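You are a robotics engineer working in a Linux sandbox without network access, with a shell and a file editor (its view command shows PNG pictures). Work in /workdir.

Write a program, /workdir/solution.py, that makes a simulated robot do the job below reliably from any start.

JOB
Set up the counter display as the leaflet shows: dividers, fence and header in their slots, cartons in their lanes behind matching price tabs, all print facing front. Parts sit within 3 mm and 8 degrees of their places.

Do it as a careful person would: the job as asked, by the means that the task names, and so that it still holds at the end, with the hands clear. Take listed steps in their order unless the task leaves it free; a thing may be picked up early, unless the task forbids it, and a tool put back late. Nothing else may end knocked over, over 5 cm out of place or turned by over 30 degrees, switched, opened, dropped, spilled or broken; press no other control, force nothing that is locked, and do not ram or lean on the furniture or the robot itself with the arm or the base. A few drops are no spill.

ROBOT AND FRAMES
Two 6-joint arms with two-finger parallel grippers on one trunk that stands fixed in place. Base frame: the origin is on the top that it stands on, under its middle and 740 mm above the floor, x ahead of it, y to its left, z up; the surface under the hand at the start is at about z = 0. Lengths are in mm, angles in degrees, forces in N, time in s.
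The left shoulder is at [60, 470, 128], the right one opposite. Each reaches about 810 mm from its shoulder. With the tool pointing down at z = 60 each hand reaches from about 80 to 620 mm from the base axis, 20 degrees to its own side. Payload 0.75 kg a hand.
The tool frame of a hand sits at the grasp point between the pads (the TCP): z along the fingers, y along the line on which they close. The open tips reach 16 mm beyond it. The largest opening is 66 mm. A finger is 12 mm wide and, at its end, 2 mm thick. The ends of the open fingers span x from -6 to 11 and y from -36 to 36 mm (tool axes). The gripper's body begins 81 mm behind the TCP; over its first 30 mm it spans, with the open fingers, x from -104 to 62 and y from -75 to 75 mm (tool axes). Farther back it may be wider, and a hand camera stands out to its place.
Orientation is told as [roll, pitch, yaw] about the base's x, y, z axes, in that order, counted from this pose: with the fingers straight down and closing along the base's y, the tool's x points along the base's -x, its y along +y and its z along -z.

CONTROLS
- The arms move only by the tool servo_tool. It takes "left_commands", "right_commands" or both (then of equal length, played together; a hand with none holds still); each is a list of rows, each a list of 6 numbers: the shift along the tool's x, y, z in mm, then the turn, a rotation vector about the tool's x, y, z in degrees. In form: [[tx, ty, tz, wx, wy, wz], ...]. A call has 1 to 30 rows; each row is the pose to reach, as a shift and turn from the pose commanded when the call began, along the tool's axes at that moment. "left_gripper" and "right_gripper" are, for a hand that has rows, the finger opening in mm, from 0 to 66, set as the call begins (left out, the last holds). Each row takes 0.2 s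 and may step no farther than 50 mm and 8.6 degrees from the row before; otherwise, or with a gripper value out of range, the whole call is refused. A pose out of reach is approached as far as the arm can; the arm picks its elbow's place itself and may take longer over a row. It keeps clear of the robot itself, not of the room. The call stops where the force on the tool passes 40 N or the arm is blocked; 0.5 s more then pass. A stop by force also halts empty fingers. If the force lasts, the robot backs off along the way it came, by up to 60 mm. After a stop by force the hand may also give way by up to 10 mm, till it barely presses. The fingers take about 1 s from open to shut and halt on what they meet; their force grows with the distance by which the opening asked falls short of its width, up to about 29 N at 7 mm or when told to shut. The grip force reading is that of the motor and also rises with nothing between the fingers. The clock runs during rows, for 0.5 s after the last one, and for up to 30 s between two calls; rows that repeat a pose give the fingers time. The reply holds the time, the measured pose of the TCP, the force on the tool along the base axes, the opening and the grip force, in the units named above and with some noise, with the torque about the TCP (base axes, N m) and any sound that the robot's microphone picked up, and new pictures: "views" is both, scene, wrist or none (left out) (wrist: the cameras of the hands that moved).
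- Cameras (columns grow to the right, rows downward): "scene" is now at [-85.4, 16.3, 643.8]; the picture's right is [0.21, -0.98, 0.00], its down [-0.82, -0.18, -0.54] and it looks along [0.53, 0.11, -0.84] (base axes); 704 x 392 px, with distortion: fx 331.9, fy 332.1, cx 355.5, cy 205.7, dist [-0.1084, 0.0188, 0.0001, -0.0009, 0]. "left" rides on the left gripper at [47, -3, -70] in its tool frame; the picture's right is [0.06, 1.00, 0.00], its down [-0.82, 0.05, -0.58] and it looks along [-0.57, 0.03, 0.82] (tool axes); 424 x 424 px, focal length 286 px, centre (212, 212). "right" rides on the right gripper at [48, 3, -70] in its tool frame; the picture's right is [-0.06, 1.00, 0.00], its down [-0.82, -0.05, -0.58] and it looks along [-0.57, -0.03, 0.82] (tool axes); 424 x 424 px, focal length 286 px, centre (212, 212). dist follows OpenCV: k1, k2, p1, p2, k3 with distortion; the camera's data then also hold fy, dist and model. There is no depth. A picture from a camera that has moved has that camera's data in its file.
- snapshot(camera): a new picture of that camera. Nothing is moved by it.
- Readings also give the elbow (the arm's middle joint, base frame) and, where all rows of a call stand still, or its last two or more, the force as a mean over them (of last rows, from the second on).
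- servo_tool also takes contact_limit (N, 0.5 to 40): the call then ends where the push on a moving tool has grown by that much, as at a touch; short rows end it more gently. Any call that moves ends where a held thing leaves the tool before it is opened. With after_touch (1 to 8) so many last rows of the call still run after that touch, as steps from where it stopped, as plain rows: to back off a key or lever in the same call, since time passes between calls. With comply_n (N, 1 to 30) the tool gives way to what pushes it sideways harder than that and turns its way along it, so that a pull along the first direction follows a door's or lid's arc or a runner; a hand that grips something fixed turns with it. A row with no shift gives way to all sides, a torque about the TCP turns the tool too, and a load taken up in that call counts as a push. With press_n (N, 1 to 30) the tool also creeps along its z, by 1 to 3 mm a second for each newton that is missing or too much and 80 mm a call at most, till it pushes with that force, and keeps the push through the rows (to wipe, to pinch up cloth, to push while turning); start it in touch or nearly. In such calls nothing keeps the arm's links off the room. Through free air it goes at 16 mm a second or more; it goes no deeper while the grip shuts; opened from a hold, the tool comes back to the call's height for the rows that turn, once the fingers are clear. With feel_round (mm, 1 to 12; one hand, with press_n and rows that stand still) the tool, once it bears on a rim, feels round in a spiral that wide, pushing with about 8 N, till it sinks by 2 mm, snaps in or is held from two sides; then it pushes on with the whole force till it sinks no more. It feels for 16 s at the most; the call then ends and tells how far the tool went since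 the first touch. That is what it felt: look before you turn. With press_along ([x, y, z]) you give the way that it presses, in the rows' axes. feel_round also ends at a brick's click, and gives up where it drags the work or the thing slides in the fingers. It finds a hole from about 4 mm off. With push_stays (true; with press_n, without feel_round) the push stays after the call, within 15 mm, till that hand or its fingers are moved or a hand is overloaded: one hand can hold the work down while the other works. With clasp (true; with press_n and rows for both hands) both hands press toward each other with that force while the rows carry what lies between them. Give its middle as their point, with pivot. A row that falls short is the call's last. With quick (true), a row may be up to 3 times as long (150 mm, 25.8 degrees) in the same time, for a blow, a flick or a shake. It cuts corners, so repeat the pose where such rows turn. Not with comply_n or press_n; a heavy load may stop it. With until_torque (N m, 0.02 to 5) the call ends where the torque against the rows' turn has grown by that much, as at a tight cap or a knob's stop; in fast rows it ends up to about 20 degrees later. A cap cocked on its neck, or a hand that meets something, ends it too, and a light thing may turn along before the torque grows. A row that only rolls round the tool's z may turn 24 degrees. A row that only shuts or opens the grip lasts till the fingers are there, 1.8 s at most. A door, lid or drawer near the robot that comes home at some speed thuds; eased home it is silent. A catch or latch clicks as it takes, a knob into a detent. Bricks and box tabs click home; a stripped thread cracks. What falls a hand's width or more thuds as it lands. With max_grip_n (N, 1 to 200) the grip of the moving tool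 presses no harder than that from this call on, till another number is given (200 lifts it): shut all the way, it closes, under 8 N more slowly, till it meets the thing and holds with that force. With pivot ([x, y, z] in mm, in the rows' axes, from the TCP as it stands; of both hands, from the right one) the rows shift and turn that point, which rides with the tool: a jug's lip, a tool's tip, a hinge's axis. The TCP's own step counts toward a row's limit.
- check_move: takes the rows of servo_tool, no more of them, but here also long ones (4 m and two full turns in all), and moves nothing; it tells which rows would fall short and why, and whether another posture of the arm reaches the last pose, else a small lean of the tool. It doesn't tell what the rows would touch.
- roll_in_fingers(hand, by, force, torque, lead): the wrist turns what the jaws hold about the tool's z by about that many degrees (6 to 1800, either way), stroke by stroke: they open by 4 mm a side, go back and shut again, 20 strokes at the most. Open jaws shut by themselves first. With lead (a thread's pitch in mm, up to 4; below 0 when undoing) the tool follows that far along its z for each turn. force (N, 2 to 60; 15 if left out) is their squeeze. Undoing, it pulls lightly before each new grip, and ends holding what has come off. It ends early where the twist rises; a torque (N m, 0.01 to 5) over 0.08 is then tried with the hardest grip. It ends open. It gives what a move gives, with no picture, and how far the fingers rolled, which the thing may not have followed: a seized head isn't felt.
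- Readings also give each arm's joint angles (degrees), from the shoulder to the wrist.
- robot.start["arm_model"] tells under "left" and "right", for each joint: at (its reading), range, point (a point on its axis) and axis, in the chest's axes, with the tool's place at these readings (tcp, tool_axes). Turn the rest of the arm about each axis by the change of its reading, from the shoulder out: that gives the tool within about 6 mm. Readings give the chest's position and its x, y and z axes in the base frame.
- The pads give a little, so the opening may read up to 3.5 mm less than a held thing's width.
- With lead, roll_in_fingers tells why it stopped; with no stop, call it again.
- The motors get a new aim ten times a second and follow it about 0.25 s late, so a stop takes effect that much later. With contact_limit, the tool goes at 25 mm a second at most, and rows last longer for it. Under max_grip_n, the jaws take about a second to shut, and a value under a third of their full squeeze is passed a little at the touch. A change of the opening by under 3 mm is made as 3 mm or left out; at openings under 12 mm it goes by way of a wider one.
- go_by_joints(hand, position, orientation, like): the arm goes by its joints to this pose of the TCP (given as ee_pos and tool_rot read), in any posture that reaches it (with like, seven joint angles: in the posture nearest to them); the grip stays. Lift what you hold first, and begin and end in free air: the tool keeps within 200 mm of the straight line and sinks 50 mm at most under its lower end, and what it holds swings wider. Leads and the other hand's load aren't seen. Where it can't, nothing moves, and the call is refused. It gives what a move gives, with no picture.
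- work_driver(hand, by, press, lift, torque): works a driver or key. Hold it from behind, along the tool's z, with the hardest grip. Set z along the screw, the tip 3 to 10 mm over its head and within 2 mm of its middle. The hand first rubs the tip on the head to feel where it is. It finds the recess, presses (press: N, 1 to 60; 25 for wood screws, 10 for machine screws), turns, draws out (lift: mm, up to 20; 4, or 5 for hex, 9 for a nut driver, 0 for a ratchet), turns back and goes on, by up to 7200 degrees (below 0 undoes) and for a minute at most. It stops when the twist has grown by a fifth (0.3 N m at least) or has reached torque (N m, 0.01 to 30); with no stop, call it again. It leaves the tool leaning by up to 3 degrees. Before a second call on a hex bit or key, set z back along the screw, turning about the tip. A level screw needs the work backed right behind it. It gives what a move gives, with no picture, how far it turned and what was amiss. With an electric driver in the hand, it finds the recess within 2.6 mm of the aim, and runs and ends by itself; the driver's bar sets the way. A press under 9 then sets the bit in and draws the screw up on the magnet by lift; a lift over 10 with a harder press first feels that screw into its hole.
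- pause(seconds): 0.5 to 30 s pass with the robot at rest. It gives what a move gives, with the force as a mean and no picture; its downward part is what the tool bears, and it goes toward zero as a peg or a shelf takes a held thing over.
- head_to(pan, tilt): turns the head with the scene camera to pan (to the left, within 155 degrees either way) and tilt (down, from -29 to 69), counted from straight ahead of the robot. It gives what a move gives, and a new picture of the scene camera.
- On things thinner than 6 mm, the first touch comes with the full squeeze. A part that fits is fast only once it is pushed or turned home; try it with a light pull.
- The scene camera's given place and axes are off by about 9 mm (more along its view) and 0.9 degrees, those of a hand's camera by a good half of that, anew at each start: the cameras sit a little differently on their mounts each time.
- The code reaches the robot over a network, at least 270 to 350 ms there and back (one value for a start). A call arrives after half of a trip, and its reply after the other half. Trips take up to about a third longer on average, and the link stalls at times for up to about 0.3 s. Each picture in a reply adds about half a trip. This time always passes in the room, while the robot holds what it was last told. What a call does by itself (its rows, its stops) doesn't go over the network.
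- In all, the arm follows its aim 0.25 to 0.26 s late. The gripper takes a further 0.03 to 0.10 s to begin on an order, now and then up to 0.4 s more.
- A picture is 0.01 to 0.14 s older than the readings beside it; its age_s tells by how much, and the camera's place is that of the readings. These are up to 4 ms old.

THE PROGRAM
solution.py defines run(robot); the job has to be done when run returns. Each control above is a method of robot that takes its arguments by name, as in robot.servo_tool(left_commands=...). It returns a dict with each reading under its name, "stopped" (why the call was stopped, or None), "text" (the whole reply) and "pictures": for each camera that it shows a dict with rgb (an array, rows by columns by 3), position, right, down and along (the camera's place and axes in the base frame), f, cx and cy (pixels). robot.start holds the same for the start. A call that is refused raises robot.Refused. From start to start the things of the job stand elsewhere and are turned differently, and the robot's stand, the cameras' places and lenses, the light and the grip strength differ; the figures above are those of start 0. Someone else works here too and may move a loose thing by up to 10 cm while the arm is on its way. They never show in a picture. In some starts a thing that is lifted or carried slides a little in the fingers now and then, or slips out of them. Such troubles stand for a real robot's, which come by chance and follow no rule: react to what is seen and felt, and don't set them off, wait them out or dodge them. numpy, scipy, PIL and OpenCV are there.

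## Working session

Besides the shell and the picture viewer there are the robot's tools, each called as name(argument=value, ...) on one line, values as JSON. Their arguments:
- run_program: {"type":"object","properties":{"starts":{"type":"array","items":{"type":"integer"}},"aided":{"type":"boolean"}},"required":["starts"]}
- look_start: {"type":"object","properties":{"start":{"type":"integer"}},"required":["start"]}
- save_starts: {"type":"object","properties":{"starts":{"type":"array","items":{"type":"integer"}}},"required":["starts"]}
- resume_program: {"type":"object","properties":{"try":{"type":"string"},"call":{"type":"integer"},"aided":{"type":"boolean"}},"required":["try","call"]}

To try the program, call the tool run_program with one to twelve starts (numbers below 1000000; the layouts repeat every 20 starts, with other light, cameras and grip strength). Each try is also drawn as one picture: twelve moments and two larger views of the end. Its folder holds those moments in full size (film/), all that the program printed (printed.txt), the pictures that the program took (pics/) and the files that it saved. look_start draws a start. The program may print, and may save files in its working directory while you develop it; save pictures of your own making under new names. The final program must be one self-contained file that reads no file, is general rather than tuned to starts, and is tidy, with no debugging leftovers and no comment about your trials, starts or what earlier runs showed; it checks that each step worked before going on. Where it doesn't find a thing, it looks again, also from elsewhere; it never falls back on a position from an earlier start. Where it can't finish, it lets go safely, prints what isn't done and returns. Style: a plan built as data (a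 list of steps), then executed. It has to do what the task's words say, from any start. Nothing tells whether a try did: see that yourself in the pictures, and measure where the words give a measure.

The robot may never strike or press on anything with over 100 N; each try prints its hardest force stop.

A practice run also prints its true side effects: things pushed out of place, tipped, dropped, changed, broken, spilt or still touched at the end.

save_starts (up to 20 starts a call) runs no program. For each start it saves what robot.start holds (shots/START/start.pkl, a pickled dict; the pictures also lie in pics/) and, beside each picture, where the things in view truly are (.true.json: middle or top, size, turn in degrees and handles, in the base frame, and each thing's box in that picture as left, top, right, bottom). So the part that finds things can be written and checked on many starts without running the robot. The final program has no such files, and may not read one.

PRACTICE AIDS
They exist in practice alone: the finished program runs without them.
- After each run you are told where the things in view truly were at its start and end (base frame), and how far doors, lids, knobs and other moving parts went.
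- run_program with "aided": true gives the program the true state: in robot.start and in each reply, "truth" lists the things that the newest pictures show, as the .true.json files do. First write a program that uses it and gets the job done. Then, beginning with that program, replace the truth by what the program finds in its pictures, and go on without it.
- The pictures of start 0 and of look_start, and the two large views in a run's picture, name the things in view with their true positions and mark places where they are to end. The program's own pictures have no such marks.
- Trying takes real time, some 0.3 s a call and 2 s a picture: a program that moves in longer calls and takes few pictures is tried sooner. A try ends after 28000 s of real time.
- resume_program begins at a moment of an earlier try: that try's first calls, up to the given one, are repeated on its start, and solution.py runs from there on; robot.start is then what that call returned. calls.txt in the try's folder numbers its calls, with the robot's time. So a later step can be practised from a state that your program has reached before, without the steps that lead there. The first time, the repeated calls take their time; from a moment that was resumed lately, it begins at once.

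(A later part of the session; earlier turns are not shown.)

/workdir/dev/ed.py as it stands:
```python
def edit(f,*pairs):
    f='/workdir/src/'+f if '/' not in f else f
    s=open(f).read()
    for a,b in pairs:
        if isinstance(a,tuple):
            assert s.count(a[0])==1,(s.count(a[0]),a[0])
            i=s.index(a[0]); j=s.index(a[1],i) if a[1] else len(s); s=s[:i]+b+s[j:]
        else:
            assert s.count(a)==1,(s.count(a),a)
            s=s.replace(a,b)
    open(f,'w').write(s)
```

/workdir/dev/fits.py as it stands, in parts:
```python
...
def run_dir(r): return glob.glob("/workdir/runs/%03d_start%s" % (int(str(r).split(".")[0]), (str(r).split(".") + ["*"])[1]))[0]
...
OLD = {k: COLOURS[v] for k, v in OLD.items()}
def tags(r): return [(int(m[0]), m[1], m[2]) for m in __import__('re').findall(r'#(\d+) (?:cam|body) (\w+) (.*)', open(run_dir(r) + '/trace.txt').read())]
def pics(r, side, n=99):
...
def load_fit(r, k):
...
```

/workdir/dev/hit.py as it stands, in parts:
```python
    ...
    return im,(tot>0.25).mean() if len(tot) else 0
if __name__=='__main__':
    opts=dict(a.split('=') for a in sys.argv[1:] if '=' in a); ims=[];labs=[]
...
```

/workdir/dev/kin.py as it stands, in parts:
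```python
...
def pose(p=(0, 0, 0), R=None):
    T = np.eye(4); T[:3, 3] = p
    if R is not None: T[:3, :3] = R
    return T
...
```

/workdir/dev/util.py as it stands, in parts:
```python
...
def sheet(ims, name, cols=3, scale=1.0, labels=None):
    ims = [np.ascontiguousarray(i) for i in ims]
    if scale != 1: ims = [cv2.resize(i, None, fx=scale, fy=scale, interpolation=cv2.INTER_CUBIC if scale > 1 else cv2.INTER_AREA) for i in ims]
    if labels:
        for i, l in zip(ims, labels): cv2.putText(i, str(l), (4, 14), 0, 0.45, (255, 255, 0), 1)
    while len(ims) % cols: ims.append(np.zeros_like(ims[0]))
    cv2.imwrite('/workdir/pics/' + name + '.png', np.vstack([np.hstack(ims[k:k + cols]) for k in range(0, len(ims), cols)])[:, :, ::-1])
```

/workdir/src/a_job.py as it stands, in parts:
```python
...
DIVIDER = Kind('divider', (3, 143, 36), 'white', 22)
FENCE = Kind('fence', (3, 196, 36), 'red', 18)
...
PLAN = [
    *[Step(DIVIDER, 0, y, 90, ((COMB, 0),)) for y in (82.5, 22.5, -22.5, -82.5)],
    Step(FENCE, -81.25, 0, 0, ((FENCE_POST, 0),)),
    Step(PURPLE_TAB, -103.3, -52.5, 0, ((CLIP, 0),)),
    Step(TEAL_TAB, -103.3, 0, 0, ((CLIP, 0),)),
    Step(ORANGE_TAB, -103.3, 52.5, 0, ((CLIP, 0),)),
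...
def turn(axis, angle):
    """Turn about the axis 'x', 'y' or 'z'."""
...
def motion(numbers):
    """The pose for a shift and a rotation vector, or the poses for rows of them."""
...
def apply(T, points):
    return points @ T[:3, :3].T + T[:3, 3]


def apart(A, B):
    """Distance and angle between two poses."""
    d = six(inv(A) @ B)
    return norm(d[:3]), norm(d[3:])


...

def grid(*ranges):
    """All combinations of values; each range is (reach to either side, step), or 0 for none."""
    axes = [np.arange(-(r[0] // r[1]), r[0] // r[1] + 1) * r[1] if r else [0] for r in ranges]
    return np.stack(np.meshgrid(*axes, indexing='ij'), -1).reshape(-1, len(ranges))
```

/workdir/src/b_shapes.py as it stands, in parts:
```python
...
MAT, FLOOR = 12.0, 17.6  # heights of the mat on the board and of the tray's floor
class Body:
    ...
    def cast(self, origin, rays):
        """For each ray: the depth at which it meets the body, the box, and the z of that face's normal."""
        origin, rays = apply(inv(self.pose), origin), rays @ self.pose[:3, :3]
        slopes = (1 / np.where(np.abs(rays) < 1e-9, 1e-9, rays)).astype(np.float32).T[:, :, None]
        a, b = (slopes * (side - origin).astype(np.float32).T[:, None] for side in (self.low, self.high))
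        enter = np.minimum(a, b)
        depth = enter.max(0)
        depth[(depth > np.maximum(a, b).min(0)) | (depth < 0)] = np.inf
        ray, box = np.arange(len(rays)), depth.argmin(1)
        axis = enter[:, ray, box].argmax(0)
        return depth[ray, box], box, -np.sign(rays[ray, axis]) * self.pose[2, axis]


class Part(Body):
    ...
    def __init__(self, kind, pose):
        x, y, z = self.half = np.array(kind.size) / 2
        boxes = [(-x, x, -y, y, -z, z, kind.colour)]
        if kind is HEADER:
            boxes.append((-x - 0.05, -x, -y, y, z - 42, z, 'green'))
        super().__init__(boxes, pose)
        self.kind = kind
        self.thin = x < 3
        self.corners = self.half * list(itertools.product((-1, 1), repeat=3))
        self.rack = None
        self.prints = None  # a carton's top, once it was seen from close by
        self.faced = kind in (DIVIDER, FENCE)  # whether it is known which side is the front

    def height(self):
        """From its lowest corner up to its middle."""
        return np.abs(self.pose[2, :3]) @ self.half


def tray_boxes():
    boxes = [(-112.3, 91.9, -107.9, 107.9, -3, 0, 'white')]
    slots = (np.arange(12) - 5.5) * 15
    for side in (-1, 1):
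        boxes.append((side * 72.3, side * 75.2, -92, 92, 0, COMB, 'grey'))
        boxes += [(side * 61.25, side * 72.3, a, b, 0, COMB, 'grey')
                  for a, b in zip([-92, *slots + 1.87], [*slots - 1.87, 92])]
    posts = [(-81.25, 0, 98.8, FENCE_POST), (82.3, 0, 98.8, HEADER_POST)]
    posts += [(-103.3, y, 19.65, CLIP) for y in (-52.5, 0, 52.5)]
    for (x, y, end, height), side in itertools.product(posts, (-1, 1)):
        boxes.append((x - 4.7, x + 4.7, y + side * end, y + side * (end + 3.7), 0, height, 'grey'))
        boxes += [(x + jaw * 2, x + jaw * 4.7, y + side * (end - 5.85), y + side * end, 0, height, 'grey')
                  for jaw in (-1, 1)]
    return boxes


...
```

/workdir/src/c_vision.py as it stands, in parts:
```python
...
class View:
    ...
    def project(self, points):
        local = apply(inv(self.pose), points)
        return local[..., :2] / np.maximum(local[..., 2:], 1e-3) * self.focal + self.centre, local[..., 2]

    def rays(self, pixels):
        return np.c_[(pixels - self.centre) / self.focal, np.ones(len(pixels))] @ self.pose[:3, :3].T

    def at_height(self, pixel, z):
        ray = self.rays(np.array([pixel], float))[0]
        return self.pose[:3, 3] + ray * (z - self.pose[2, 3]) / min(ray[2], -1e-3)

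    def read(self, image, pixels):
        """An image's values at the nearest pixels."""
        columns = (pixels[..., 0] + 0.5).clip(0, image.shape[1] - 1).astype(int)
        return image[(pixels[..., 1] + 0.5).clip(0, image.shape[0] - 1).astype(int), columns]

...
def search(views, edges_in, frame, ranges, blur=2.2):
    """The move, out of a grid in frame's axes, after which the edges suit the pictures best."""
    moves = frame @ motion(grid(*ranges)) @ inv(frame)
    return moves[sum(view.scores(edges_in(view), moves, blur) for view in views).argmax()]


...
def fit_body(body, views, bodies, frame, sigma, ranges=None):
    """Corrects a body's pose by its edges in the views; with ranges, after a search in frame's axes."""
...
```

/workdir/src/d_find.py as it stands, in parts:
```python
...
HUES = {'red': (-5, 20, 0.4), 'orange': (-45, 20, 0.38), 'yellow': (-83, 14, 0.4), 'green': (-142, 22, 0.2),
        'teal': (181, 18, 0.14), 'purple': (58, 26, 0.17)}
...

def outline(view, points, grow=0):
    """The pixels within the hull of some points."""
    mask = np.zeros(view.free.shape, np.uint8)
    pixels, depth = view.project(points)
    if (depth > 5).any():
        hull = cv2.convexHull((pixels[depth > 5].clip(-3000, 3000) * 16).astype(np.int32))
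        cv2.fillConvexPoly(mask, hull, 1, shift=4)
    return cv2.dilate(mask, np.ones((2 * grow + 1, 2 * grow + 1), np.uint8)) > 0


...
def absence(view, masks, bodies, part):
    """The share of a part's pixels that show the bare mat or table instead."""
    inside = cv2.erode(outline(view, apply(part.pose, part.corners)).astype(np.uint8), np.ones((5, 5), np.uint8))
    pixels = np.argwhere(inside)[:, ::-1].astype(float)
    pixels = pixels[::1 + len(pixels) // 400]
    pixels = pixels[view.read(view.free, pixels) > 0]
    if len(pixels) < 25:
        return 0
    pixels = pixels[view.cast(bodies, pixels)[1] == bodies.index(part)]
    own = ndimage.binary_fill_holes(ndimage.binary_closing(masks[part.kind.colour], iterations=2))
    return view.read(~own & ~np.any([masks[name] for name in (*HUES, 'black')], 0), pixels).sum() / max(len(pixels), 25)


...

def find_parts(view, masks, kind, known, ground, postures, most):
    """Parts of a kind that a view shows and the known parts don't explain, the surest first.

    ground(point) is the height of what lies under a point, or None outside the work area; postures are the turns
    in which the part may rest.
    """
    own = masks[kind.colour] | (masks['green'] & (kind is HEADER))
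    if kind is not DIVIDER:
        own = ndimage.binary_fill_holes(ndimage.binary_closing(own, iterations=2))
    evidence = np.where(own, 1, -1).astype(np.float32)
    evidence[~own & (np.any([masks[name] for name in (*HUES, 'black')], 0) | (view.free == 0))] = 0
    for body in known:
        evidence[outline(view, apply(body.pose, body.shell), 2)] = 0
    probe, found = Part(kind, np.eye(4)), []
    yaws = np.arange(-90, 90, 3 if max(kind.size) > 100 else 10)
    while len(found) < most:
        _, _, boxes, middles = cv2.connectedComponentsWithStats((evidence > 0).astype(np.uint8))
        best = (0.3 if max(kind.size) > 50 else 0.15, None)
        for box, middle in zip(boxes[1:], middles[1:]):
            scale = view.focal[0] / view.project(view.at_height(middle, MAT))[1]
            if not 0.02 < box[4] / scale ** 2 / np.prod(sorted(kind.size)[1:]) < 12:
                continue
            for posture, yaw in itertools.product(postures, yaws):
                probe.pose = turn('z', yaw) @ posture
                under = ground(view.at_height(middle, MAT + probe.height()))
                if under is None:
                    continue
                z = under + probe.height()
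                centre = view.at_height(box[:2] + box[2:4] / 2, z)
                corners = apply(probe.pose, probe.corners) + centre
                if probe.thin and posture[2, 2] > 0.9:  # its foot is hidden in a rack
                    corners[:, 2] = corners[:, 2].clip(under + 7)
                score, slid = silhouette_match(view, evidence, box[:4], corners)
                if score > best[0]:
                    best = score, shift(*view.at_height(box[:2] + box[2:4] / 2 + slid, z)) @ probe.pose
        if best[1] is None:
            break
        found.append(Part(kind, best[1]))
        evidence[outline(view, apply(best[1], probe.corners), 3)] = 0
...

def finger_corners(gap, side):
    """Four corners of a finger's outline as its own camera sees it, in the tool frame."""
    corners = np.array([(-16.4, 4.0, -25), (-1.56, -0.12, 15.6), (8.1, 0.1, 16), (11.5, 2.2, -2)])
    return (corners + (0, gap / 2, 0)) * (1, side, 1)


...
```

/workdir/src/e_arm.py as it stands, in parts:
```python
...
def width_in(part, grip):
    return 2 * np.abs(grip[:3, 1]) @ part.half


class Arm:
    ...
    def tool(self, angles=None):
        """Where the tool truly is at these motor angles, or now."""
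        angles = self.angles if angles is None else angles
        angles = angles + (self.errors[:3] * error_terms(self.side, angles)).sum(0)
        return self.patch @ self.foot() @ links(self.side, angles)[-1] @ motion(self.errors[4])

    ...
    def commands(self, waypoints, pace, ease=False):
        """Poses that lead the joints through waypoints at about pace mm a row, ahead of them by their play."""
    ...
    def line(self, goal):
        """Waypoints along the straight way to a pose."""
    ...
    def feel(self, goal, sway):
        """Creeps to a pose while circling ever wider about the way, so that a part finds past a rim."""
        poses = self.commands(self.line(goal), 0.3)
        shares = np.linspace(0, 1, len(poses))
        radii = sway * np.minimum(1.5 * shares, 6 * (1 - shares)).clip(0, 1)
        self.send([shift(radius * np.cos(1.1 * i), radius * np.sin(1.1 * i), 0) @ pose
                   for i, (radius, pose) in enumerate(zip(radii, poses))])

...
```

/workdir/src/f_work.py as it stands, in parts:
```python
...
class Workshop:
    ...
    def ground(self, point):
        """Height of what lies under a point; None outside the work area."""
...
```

```bash
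cd /workdir/dev; python - <<'E'
from hit import *
ims=[]
for r,k in (('13.113',234),('14.103',208),('14.132',328),('14.133',169)):
    d,views,bodies,tg=load_fit(r,k); im=views[0].image.clip(0,255).astype(np.uint8); ims.append(cv2.resize(im[110:330,100:320],None,fx=1.7,fy=1.7,interpolation=cv2.INTER_CUBIC))
sheet(ims,'f',4)
E
./tr 14.103 150 | grep -B12 -A3 -m1 'SETBACK the straw'; ./tr 14.105 150 | grep 'straw' | grep -v 'PLACED' | sed -n 1,40p | cut -c1-125; ./tr 14.121 150 | grep -B4 'SETBACK the straw' | cut -c1-125
```

```text
[584 1169s] #254 body check straw carton P0.9 moved [0.1 -0.2 -0.5 -0.7 -0.4 0.1] at [31.3 -0.2 46.9 -0.7 -0.4 0.1]
[584 1169s] PLACED 14 straw carton [0.1 -0.2 -0.5 -0.7 -0.4 0.1]
[587 1181s] #255 body tray_in tray 0.7 110 moved [0.5 0.2 0. 0. -0. -0.0] at [342.3 -47.8 17.6 0. -0. -0.0]
[587 1181s] LEG straw carton ('left', 'final', 14, 'yaw -0 tilt -38') cpu 87
[589 1185s] #256 body locate straw carton 0.8 123 moved [4.8 2.5 0.0 -0.3 -0.2 -0.5] at [128.5 345.1 41.9 -0.3 -0.2 -2.1]
[589 1185s] print side 1.0
[589 1185s] LEG straw carton ('left', 'final', 14, 'yaw -0 tilt -38') cpu 88
[591 1189s] #257 body locate straw carton 0.9 163 moved [-0.1 0.4 0.2 0.1 0.2 -0.0] at [128.4 345.5 42.2 -0.1 -0.0 -2.2]
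[593 1192s] #258 body locate straw carton 1.0 153 moved [0.1 0.3 -0.3 0.2 -0.2 0.1] at [128.6 345.8 41.9 0.0 -0.2 -2.0]
[598 1200s] settle left [-0.0 -1.0 -0.0 -0.2 -0.2 0.0]
[600 1204s] #259 body locate straw carton P-0.6 moved [-0.2 -0.3 -1.2 0. -0.0 -0.4] at [127.3 345.3 38.8 0.2 0.2 -2.6]
[600 1204s] FORGET straw carton [469.0 297.2 56.4] locate
[600 1204s] SETBACK the straw carton is not where it was
[603 1210s] #260 body tray_in tray 0.7 111 moved [0.5 0.2 0. 0. -0. -0.0] at [342.3 -47.9 17.6 0. -0. -0.0]
[603 1210s] #261 body add straw carton 0.2 8 moved [-6.3 3.8 -0. 0. -0. -0.6] at [96.9 395.1 29.9 0. -0. 79.3]
[603 1210s] LEG straw carton ('left', 'final', 12, 'yaw 180 tilt 38') cpu 89
[4 8s] #4 body add straw carton 0.8 39 moved [-0.8 -0.4 -0. 0. 0. -1.5] at [126.0 345.4 41.9 0. 0. -1.5]
[4 8s] #5 body add straw carton 0.7 31 moved [-2.0 -1.9 -0. 0. -0. 1.1] at [126.3 257.3 41.9 0. -0. 1.1]
[517 1102s] LEG straw carton ('left', 'final', 18, 'yaw 180 tilt 38') cpu 90
[519 1107s] #253 body locate straw carton 0.7 96 moved [1.7 -0.9 -0.6 -0.4 -0.0 -0.2] at [127.4 257.1 41.2 -0.4 -0.0 0.9]
[519 1107s] LEG straw carton ('left', 'final', 18, 'yaw 180 tilt 38') cpu 91
[522 1118s] #254 body locate straw carton 0.9 105 moved [-0.1 0.4 -0.1 0.0 -0.1 -0.0] at [127.2 257.5 41.1 -0.3 -0.2 0.8]
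[524 1120s] #255 body locate straw carton 0.8 128 moved [0.0 -0.1 -0.2 0.0 -0.1 -0.0] at [127.3 257.3 40.9 -0.3 -0.3 0.8]
[528 1129s] #256 body locate straw carton P0.9 moved [0.4 -0.0 1.1 -0. -0. -0.1] at [126.8 257.3 40.4 -0.3 0.0 0.8]
[532 1138s] #258 body measure straw carton P0.9 moved [-0.0 -0.0 0.0 0.1 0.1 0.0] at [25.0 -0.6 115.2 0.4 -0.1 -0.1]
[537 1149s] #260 body measure straw carton P0.9 moved [0. -0.0 0.0 0.0 0.0 0.0] at [25.3 1.0 98.8 0.4 -0.2 0.0]
[541 1159s] #262 body measure straw carton P0.9 moved [-0. -0.0 0. 0.0 0.0 0.0] at [25.5 0.3 81.2 0.1 -0.3 0.1]
[549 1172s] #264 body check straw carton P0.9 moved [-2.6 0.0 -0.2 0.3 2.5 -0.3] at [28.5 0.0 47.2 0.3 2.5 -0.3]
[549 1172s] SETBACK the straw carton is off its place
[553 1185s] LEG straw carton ('right', 'final', 3, 'yaw -0 tilt -10') cpu 94
[555 1190s] #266 body locate straw carton P0.6 moved [1.6 -0.1 0.7 -0.2 -1.7 -0.1] at [30.2 -0.1 47.9 0.0 0.8 -0.4]
[557 1192s] #267 body locate straw carton P0.8 moved [-0.4 0.0 -0.0 -0.0 -0.0 -0.0] at [29.8 -0.1 47.8 0.0 0.8 -0.5]
[561 1201s] #268 body locate straw carton P0.9 moved [-0.6 -0.3 2.7 0.0 -0.0 -0.3] at [30.6 -1.1 47.7 -0.1 0.4 -0.5]
[565 1207s] #270 body measure straw carton P1.0 moved [0. 0.0 -0. -0.0 0.0 -0.0] at [26.0 -0.0 112.3 -0.2 -0.0 0.0]
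[570 1218s] #272 body measure straw carton P1.0 moved [-0. -0. 0. 0.0 -0.0 0.0] at [24.6 -0.2 99.1 -0.1 0.1 0.2]
[576 1232s] #274 body measure straw carton P1.0 moved [-0. 0.0 0. -0.0 0. -0.0] at [24.7 -0.4 77.0 -0.2 0.1 0.1]
[584 1244s] #276 body check straw carton P0.9 moved [-1.4 0.3 -0.1 -0.6 1.6 -0.1] at [29.7 0.3 47.3 -0.6 1.6 -0.1]
[586 1249s] LEG straw carton ('left', 'final', 12, 'yaw -0 tilt -38') cpu 97
[588 1254s] #278 body locate straw carton 0.7 103 moved [1.6 -0.7 -0.5 -0.4 0.0 -0.4] at [126.9 345.2 41.3 -0.4 0.0 -1.9]
[588 1254s] LEG straw carton ('left', 'final', 12, 'yaw -0 tilt -38') cpu 98
[590 1257s] #279 body locate straw carton 0.9 144 moved [1.3 0.3 -0.0 0.2 -0.1 -0.1] at [128.2 345.5 41.2 -0.1 -0.1 -2.0]
[592 1260s] #280 body locate straw carton 1.0 156 moved [-0.6 0.2 -0.3 0.1 -0.0 0.] at [127.6 345.8 40.9 -0.0 -0.1 -2.0]
[597 1271s] #281 body locate straw carton P0.8 moved [0.8 -0.0 0.3 0.0 0.0 0.0] at [129.0 346.0 42. 0.0 -0.7 -1.8]
[601 1280s] #283 body measure straw carton P1.0 moved [-0.0 0. 0. -0.0 0.0 0.0] at [-36.1 -0.0 147.2 0.8 -0.6 0.0]
[606 1291s] #285 body measure straw carton P1.0 moved [0.0 0. -0.0 0.0 -0.0 0.] at [-37.4 0.2 138.3 -0.3 0.1 0.1]
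[612 1306s] #287 body measure straw carton P1.0 moved [-0.0 -0. 0.0 -0.0 -0. -0.0] at [-35.7 0.3 75.7 0.2 0.1 -0.2]
[618 1319s] #289 body measure straw carton P-0.4 moved [9.8 -0.9 -9.6 -0.1 1.2 -0.9] at [-39.4 0.1 60.0 -0.5 0.6 1.0]
[618 1319s] SETBACK the straw carton has shifted in the fingers
[621 1330s] #291 body measure straw carton P-0.6 moved [0.5 -0.4 2.5 -0.9 -1.6 -0.3] at [-183.2 -3.7 54.7 -0.3 -1.1 -89.2]
[621 1330s] SETBACK the straw carton has shifted in the fingers
[628 1346s] LEG straw carton ('right', 'final', 3, 'yaw 180 tilt -0') cpu 102
[630 1353s] #293 body locate straw carton P0.6 moved [-7.4 1.4 -2.9 0.1 0.0 -0.3] at [-178.8 2.1 29.7 -0.1 -0.8 -90.1]
[632 1355s] #294 body locate straw carton P0.6 moved [-0.3 -0.1 -0.5 0.0 0.1 -0.1] at [-178.9 2.4 29.2 -0.0 -0.7 -90.2]
[636 1364s] #295 body locate straw carton P0.9 moved [-0.7 0.3 0.2 -0.0 0.0 0.0] at [-178.7 2.9 28.9 -0.0 -0.7 -90.3]
[640 1375s] #297 body measure straw carton P0.9 moved [0.1 0.0 -0.0 0.0 0.1 0.0] at [-35.7 -0.5 148.9 -0.2 -0.0 0.1]
[644 1385s] #299 body measure straw carton P0.9 moved [-0. 0.0 0.0 -0.0 0.0 0.] at [-35.7 -1.0 137.5 0.3 -0.1 0.]
[582 1244s] settle left [0.3 0.1 -1.0 0.1 -0.0 -0.1]
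[583 1251s] feel left [2.6 -0.1 4.6 -0.4 -0.5 -0.1] F [0.4 -1.7 4.2]
[584 1251s] #270 cam sight 1.0 5 [0.1 -0.1 0.0 0.0 0.0 0.0]
[584 1251s] #271 body measure straw carton P-0.5 moved [6.3 1.2 24.6 2.1 1.2 -0.5] at [-17.1 -1.0 36.4 -2.4 0.7 -0.9]
[584 1251s] SETBACK the straw carton has shifted in the fingers
[587 1262s] #272 cam sight 0.6 110 [-0.3 -0.3 -0.5 -0. 0.1 -0.2]
[587 1262s] #273 body measure straw carton P-0.5 moved [10.1 -0.4 -16.8 1.2 -12.4 -0.3] at [-184.7 7.3 66.4 -10.6 -9.0 -89.5]
[587 1262s] SETBACK the straw carton has shifted in the fingers
--
[623 1347s] glide right [0.5 -0.0 1.1 -0.2 -0.0 -0.1] F [2.3 3.4 0.4]
[625 1351s] glide right [-0.4 -0.4 -3.7 -0.2 0.2 0.0] F [0.5 0. -2.]
[626 1351s] #286 cam sight 0.5 5 [-1.7 0. -1.0 -0.0 -0.3 0.0]
[626 1351s] #287 body check straw carton P0.9 moved [2.4 1.8 -0.1 2.1 -2.4 0.5] at [-27.3 1.8 47.3 2.1 -2.4 0.5]
[626 1351s] SETBACK the straw carton is off its place
```

View /workdir/pics/f.png

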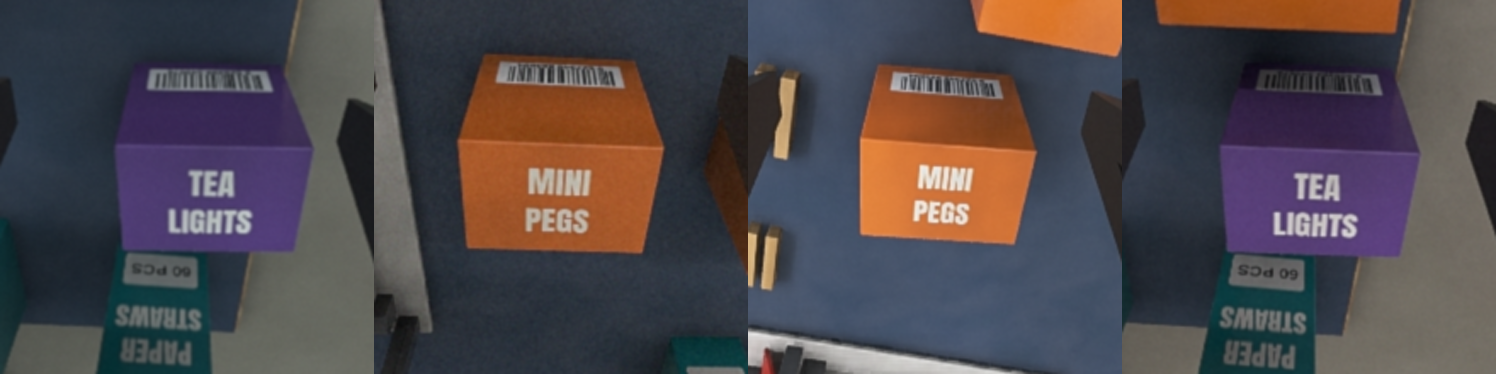

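```bash
cd /workdir/dev; cat > remeasure.py <<'E'
from hit import *
import re
def replay(r,name,sigma=None,most=30):
    L=open(run_dir(r)+'/trace.txt').read().split('\n'); out=[]
    for i,l in enumerate(L):
        if ' feel ' in l:
            m=next((re.search(r'#(\d+) body measure (.*?) [\dP]',x) for x in L[i+1:i+6] if 'body measure' in x),None)
            if m and m[2]==name:
                d,views,bodies,tg=load_fit(r,int(m[1])); old=tg[0].pose; tg[0].pose=d['before']; frame,sg,ranges=d['args']
                tray=bodies[2].pose
                f=fit_body(tg[0],views,bodies,frame,sigma or sg,ranges)
                def ends(T):
                    h=tg[0].half; e=apply(inv(tray)@T,np.array([[0,-h[1],-h[2]],[0,h[1],-h[2]]])); return '%6.1f %6.1f y%5.1f z%5.1f%5.1f'%(e[0,0],e[1,0],e[:,1].mean(),e[0,2],e[1,2])
                print(r,m[1],'old',ends(old),'| new',ends(tg[0].pose),'%.2f %d'%f[:2]); out.append(1)
                if len(out)>=most: return
if __name__=='__main__':
    for r in sys.argv[2:]: replay(r,sys.argv[1],(4,0.7,3,0.15,3,0.3),7)
E
python - <<'E'
from ed import edit
edit('b_shapes.py',("""        axis = enter[:, ray, box].argmax(0)
        return depth[ray, box], box, -np.sign(rays[ray, axis]) * self.pose[2, axis]
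""","""        axis = enter[:, ray, box].argmax(0)
        grazing = np.abs(rays[ray, axis]) < 0.08 * norm(rays, axis=1)  # such a face mirrors what lies behind it
        return np.where(grazing, np.inf, depth[ray, box]), box, -np.sign(rays[ray, axis]) * self.pose[2, axis]
"""))
E
python remeasure.py fence 14.132 14.133 14.100 14.121 14.103 14.105 13.112
```

```text
14.132 91 old  -81.9  -81.4 y  1.3 z 17.4 20.3 | new  -82.0  -81.5 y  1.4 z 17.2 20.4 0.81 227
14.132 99 old  -81.0  -81.2 y  0.7 z 16.9 20.4 | new  -81.1  -81.2 y  0.6 z 16.8 20.3 0.83 167
14.132 106 old  -79.5  -81.3 y  1.4 z  5.8 20.6 | new  -79.6  -81.1 y  1.1 z  6.0 20.3 0.83 171
14.132 114 old  -81.2  -80.4 y  1.0 z 17.6 19.5 | new  -81.2  -80.4 y  1.0 z 17.9 19.4 0.80 167
14.132 122 old  -80.5  -81.7 y  0.8 z 17.4 19.6 | new  -80.7  -81.6 y  0.6 z 17.4 19.6 0.84 175
14.132 130 old  -81.2  -80.7 y -0.8 z 17.3 19.8 | new  -81.1  -80.7 y -1.1 z 17.6 19.6 0.80 171
14.132 137 old  -80.2  -80.3 y -0.3 z  5.6 18.8 | new  -80.2  -80.2 y -0.3 z  5.5 18.8 0.83 186
14.133 96 old  -81.0  -81.2 y -0.8 z 11.0 10.4 | new  -80.9  -81.2 y -0.8 z 11.0 10.4 0.89 304
14.100 119 old  -80.2  -79.1 y  1.3 z 11.6 20.1 | new  -80.3  -79.3 y  1.3 z 11.9 20.2 0.85 197
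14.100 127 old  -80.4  -80.4 y -1.1 z  9.8  9.1 | new  -80.3  -80.3 y -1.2 z  9.7  9.0 0.86 194
14.121 105 old  -80.8  -80.7 y -1.0 z 13.2 11.8 | new  -80.9  -80.9 y -0.9 z 13.3 11.9 0.92 231
14.103 90 old  -79.7  -79.8 y  2.9 z  6.9 20.3 | new  -80.8  -80.7 y  3.2 z  7.1 20.4 0.83 239
14.103 97 old  -80.6  -80.4 y -0.6 z 11.7  9.7 | new  -80.6  -80.4 y -0.6 z 11.7  9.7 0.84 214
14.105 91 old  -81.4  -81.1 y -1.2 z 19.3  9.9 | new  -81.5  -81.2 y -1.2 z 19.2  9.9 0.81 187
14.105 99 old  -81.7  -81.8 y -2.2 z 19.6  8.2 | new  -81.7  -81.8 y -2.2 z 19.5  8.2 0.77 170
14.105 109 old  -80.9  -81.6 y -0.8 z 12.0 11.2 | new  -80.9  -81.6 y -0.8 z 11.8 11.2 0.87 181
13.112 79 old  -81.6  -81.4 y -1.7 z 19.0 19.2 | new  -81.6  -81.4 y -1.7 z 19.0 19.3 0.95 99
13.112 86 old  -81.0  -80.4 y -3.4 z 19.5  5.6 | new  -81.0  -80.5 y -3.4 z 19.5  5.6 0.86 87
13.112 93 old  -79.5  -80.4 y  0.5 z  9.8 19.3 | new  -79.5  -80.2 y  0.4 z  9.9 19.2 0.98 97
13.112 100 old  -79.9  -80.2 y -3.4 z 19.6  3.4 | new  -79.8  -80.3 y -3.3 z 19.5  3.4 0.84 83
13.112 106 old  -80.6  -81.2 y  0.2 z 19.1 19.2 | new  -80.6  -81.2 y  0.2 z 19.1 19.3 0.98 102
13.112 113 old  -82.2  -82.2 y  0.5 z 19.1 19.3 | new  -82.1  -82.1 y  0.5 z 19.2 19.3 0.97 101
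13.112 120 old  -79.6  -79.9 y -1.3 z  7.5 16.9 | new  -79.5  -79.9 y -1.3 z  7.5 16.9 0.95 94
```

```bash
cd /workdir/dev; cat > feels.py <<'E'
from fits import *
import re
rows={}
for d in sorted(sum([glob.glob(f'/workdir/runs/{int(a):03d}_start*') for a in sys.argv[1:]],[])):
    n=0;last=None;was=False;out=[]
    for l in open(d+'/trace.txt'):
        if ' feel ' in l: n+=1; was=True
        elif 'body measure' in l and (was or '--' ): last=np.array(re.findall(r'\[([^\[\]]*)\]',l)[-1].split(),float)
        m=re.search(r'PLACED (\d+)',l)
        if m: i=int(m[1]); out.append(n); rows.setdefault(i,[]).append(last[:2]-(PLAN[i].x,PLAN[i].y)); n=0
    print(d[-12:],out)
for i in rows:
    if PLAN[i].kind.size[0]<5: print(i,PLAN[i].kind.name,np.median(rows[i],0),np.std(rows[i],0))
E
python feels.py 12 13 14
```

```text
/012_start20 []
/012_start81 []
/012_start92 []
/012_start93 []
013_start101 []
013_start112 []
013_start113 []
/013_start80 []
014_start100 [2, 4, 1, 1, 2, 1, 1, 2]
014_start103 [1, 1, 1, 1, 2, 1, 1, 1, 1, 1, 2, 1, 1, 2, 2]
014_start105 [1, 1, 1, 1, 3, 1, 1, 1, 2, 1, 2, 1, 1, 2, 4]
014_start121 [3, 1, 1, 1, 1, 1, 1, 1, 1, 1, 2, 1, 1, 2, 2, 9]
014_start132 [1, 1, 1, 1, 15, 1, 1, 1, 1, 1, 2, 2, 1, 2, 2, 4]
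014_start133 [1, 2, 1, 1, 1, 1, 1, 1, 1, 1, 2, 1, 1, 2, 3, 3]
0 divider [-0.15 -0.18] [0.48 0.41]
1 divider [-0.71 -0.19] [0.45 0.51]
2 divider [-0.99 -0.29] [0.19 0.28]
3 divider [-1.16 -0.23] [0.23 0.46]
4 fence [ 0.46 -0.74] [0.53 0.67]
5 purple tab [0.36 0.63] [0.32 2.84]
6 teal tab [0.09 0.61] [0.54 0.79]
7 orange tab [-0.07  1.39] [0.64 0.67]
```

```bash
cd /workdir/dev; cat ed.py; cat dry.py; python - <<'E'
from ed import edit
edit('a_job.py',("""def grid(*ranges):""","""QUARTER_TURNS = motion(np.c_[np.zeros((24, 3)), Rotation.create_group('O').as_rotvec(degrees=True)]).round()


def grid(*ranges):"""))
edit('b_shapes.py',("""        self.faced = kind in (DIVIDER, FENCE)  # whether it is known which side is the front
""","""        self.faced = kind in (DIVIDER, FENCE)  # whether it is known which side is the front
        self.doubted = False  # whether it may have toppled
"""),("""        return np.abs(self.pose[2, :3]) @ self.half
""","""        return np.abs(self.pose[2, :3]) @ self.half

    def level(self):
        \"\"\"The turn of its own frame that brings z to the face that is now on top.\"\"\"
        return QUARTER_TURNS[(self.pose @ QUARTER_TURNS)[:, 2, 2].argmax()]
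"""),("""def tray_boxes():""","""# What is printed on a carton, as boxes in parts of its half size, and how much of each box the print covers:
# the band, the name and the label on the front, the bar code on the back, the name on the top.
CARTON_MARKS = ((-1, -1, -1, 1, 0.68, 1, 1.0), (-1, -1, -0.4, 0.4, -0.15, 0.55, 0.4),
                (-1, -1, -0.75, 0.75, -0.65, -0.25, 1.0), (1, 1, -0.78, 0.78, -0.8, -0.25, 1.0),
                (-0.65, 0.65, -0.4, 0.4, 1, 1, 0.4))


def tray_boxes():"""))
edit('d_find.py',("""def outline(view, points, grow=0):""","""def filled(mask):
    return ndimage.binary_fill_holes(ndimage.binary_closing(mask, iterations=2))


def outline(view, points, grow=0):"""),
("own = ndimage.binary_fill_holes(ndimage.binary_closing(masks[part.kind.colour], iterations=2))\n    return view.read(~own & ~np.any([masks[name] for name in (*HUES, 'black')], 0), pixels).sum() / max(len(pixels), 25)",
 "bare = ~filled(masks[part.kind.colour]) & ~np.any([masks[name] for name in (*HUES, 'black')], 0)\n    return view.read(bare, pixels).sum() / max(len(pixels), 25)"),
("        own = ndimage.binary_fill_holes(ndimage.binary_closing(own, iterations=2))\n","        own = filled(own)\n"),
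("def find_parts(view, masks, kind, known, ground, postures, most):","def find_parts(view, masks, kind, known, ground, most):"),
("""    ground(point) is the height of what lies under a point, or None outside the work area; postures are the turns
    in which the part may rest.
""","""    They are taken to stand upright; ground(point) is the height under a point, or None outside the work area.
"""),
(("            for posture, yaw in itertools.product(postures, yaws):","                centre = view.at_height(box"),"""            under = ground(view.at_height(middle, MAT + probe.half[2]))
            for yaw in yaws if under is not None else []:
                probe.pose, z = turn('z', yaw), under + probe.half[2]
"""),
("if probe.thin and posture[2, 2] > 0.9:","if probe.thin:"),
("def finger_corners(gap, side):",'''def fit_fallen(part, looks, others):
    """Finds how a carton lies, from its colour in several views with their masks; gives the share it explains."""
    rows = []
    for view, masks in looks:
        middle, depth = view.project(part.pose[:3, 3])
        pixels = middle + grid((110, 4), (110, 4)) * view.focal / depth
        pixels = pixels[view.read(view.free, pixels) > 0]
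        far, _, _, colour, _ = view.cast(others, pixels)
        coloured = view.read(filled(masks[part.kind.colour] | masks['green']), pixels)
        plain = view.read(filled(masks[part.kind.colour]), pixels)
        votes = np.where(coloured, np.where((colour == part.colours[0]).all(1), 0, plain), -1)
        rows.append(np.c_[np.tile(view.pose[:3, 3], (len(pixels), 1)), view.rays(pixels), far, votes][votes != 0])
    rows = np.vstack(rows).astype(np.float32)
    half, chance = part.half.astype(np.float32)[:, None], np.random.default_rng(0)

    def scores(poses, rows):
        back = inv(poses)[:, :3].astype(np.float32)
        origins, rays = back[:, :, :3] @ rows[:, :3].T + back[:, :, 3:], back[:, :, :3] @ rows[:, 3:6].T + 1e-9
        middle, spread = -origins / rays, half / np.abs(rays)
        return ((middle - spread).max(1) < np.minimum((middle + spread).min(1), rows[:, 6])) @ rows[:, 7]

    places = motion(np.c_[grid((90, 15), (90, 15), (60, 15)), np.zeros((13 * 13 * 9, 3))]) @ part.pose
    pose = places[scores(places, rows[::7]).argmax()]
    sideways = np.cross(pose[:3, 3] - rows[:, :3], rows[:, 3:6])
    rows = rows[norm(sideways, axis=1) < (norm(part.half) + 20) * norm(rows[:, 3:6], axis=1)]
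    poses = pose @ motion(np.c_[np.zeros((300, 3)), Rotation.random(300, random_state=0).as_rotvec(degrees=True)])
    for spread in np.geomspace(6, 0.5, 24):
        poses = poses[np.argsort(-scores(poses, rows))[:60]]
        poses = np.vstack([poses, poses[0] @ QUARTER_TURNS,
                           poses.repeat(4, 0) @ motion(chance.normal(0, spread, (240, 6)) * (1, 1, 1, 2, 2, 2))])
    part.pose = poses[0]
    return scores(poses[:1], rows)[0] / max((rows[:, 7] > 0).sum(), 100)


def name_faces(part, looks, bodies):
    """Turns a carton's own frame by quarter turns till its print lies where the views show it."""
    face = np.c_[np.ones(13 * 13), grid((0.85, 0.14), (0.85, 0.14))]
    points, inked = [], []
    for (view, masks), side, axis in itertools.product(looks, (-1, 1), range(3)):
        spots = side * np.roll(face, axis, 1)
        toward = apply(inv(part.pose), view.pose[:3, 3]) - spots.mean(0) * part.half
        if side * toward[axis] > 0.25 * norm(toward):
            pixels = view.project(apply(part.pose, spots * part.half))[0]
            seen = (view.read(view.free, pixels) > 0) & (view.cast(bodies, pixels)[1] == bodies.index(part))
            points.append(spots[seen])
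            inked.append(~view.read(masks[part.kind.colour], pixels[seen]))

    def misfit(turned):
        spots = np.vstack(points) @ turned[:3, :3]
        cover = sum(mark[6] * ((spots >= mark[0:6:2]) & (spots <= mark[1:6:2])).all(1) for mark in CARTON_MARKS)
        return norm(cover - np.concatenate(inked))

    alike = [turned for turned in QUARTER_TURNS if np.ptp(part.half @ np.abs(turned[:3, :3]) - part.half) < 5]
    part.pose = part.pose @ min(alike, key=misfit)


def finger_corners(gap, side):'''))
edit('e_arm.py',("    return 2 * np.abs(grip[:3, 1]) @ part.half\n","    return part.kind.size[np.abs(grip[:3, 1]).argmax()]\n"),
("        poses = self.commands(self.line(goal), 0.3)\n","        poses = self.commands(self.line(goal), max(apart(self.tool(), goal)[0], 0.1) / 29)\n"))
E
grep -n "find_parts" ../src/*.py *.py
```

```text
def edit(f,*pairs):
    f='/workdir/src/'+f if '/' not in f else f
    s=open(f).read()
    for a,b in pairs:
        if isinstance(a,tuple):
            assert s.count(a[0])==1,(s.count(a[0]),a[0])
            i=s.index(a[0]); j=s.index(a[1],i) if a[1] else len(s); s=s[:i]+b+s[j:]
        else:
            assert s.count(a)==1,(s.count(a),a)
            s=s.replace(a,b)
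    open(f,'w').write(s)
from fits import *
G = globals(); import lib; L = lib.__dict__
OFF = lambda s: {0:(0,0),9:(0,0),12:(50,-100),13:(50,0),17:(50,0)}.get(s % 20,(50,-50))
class Fake:
    class Refused(Exception): pass
def make(s):
    d, parts = shot(s % 20); r = Fake(); r.start = d
    w = Workshop(r); off = OFF(s)
    for b in (w.tray,w.board,w.table,w.leaflet): b.pose = shift(295.3+off[0],5+off[1],FLOOR)
    parts.append(Part(LIGHTS, shift(340+off[0],174+off[1],41)))
    w.loose = parts
    if s > 100: parts[8].pose = shift(-38, 1, 0) @ parts[8].pose
    for p in parts:
        p.faced = True
        if p.thin: p.rack = Body(rack_boxes(p), p.pose); w.racks.append(p.rack)
    return w
LOG = []
def send(self, poses, **o):
    if self.side + '_gripper' in o: self.gap = o[self.side + '_gripper']
    for p in poses[::2] + poses[-1:]:
        self.aim = self.reading = p; self.angles = joint_angles(self.side, p)
        if self.load: self.load.pose = self.tool() @ inv(self.grip)
        if W.other(self): LOG.append(clearance(self.points(self.angles, self.gap, self.load, self.grip), W.other(self).bodies(), 30))
    W.rows += len(poses) + 4
Arm.send = send
def set_gap(self, gap, force=200, rows=1): self.gap = gap or W.width
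Arm.set_gap = set_gap
Arm.picture = lambda self: self.robot.start['pictures'][self.side]
L['PLAY'] = np.zeros(6)
L['fit_body'] = lambda *a, **k: Fit(1, 100, np.eye(6))
Workshop.look_around = lambda self: [self.park(a) for a in sorted(self.arms, key=lambda arm: arm.tool()[1, 3] * arm.inward)]
Workshop.sight = lambda self, arm: None
Workshop.survey = lambda self, *a: None
def wrap(cls, name, before=None, after=None):
    old = getattr(cls, name)
    def new(self, *a, **k):
        if before: before(self, *a, **k)
        r = old(self, *a, **k)
        if after: after(self, r, *a, **k)
        return r
    setattr(cls, name, new)
def gd(g): return 'y%.0f t%.0f' % (np.degrees(np.arctan2(-g[0, 1], g[1, 1])), np.degrees(np.arcsin(g[2, 0])))
L['fit_print'] = lambda *a, **k: Fit(1, 100, np.eye(6))
L['learn_print'] = lambda *a: None
def on_pick(w, leg):
    part = leg.part
    w.width = width_in(part, leg.grip)
    print('\n  %s %s %s c%.0f %s' % (part.kind.name, leg.arm.side[0], gd(leg.grip), leg.cost, '' if isinstance(leg.stop, Step) else leg.stop[:2, 3].round()), end='')
wrap(Workshop, 'pick', on_pick)
wrap(Workshop, 'watch', after=lambda w, r, a, *k: print(' | watch', a.tool()[:3, 3].round(), gd(a.tool()), end=''))
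if __name__ == '__main__':
  for s in map(int, sys.argv[1:]):
    W = make(s); W.rows = 0; LOG.clear(); t = time.time(); print('\nlayout', s, end='')
    for a in W.arms: a.send([shift(260, -420 * a.inward, 240) @ DOWN])
    W.ready = True; W.work(PLAN); W.finish(); print('\n  placed', len(W.placed), end='')
    print('\n  arm-arm %.0f rows %d cpu %.0f' % (min(LOG), W.rows, time.time() - t))
../src/d_find.py:72:def find_parts(view, masks, kind, known, ground, most):
../src/f_work.py:180:            found = find_parts(view, masks, kind, known, self.ground, [np.eye(4)], count)
t5.py:16:        F=find_parts(v,m,k,w.loose,w.ground,[np.eye(4)])
u4.py:11:        F=find_parts(v,M,kind,known,lambda p:MAT if -330<p[0]-T[0,3]<215 and abs(p[1])<560 else None,[np.eye(4)]); n=sum(st.kind is kind for st in PLAN); o+=' |'
```

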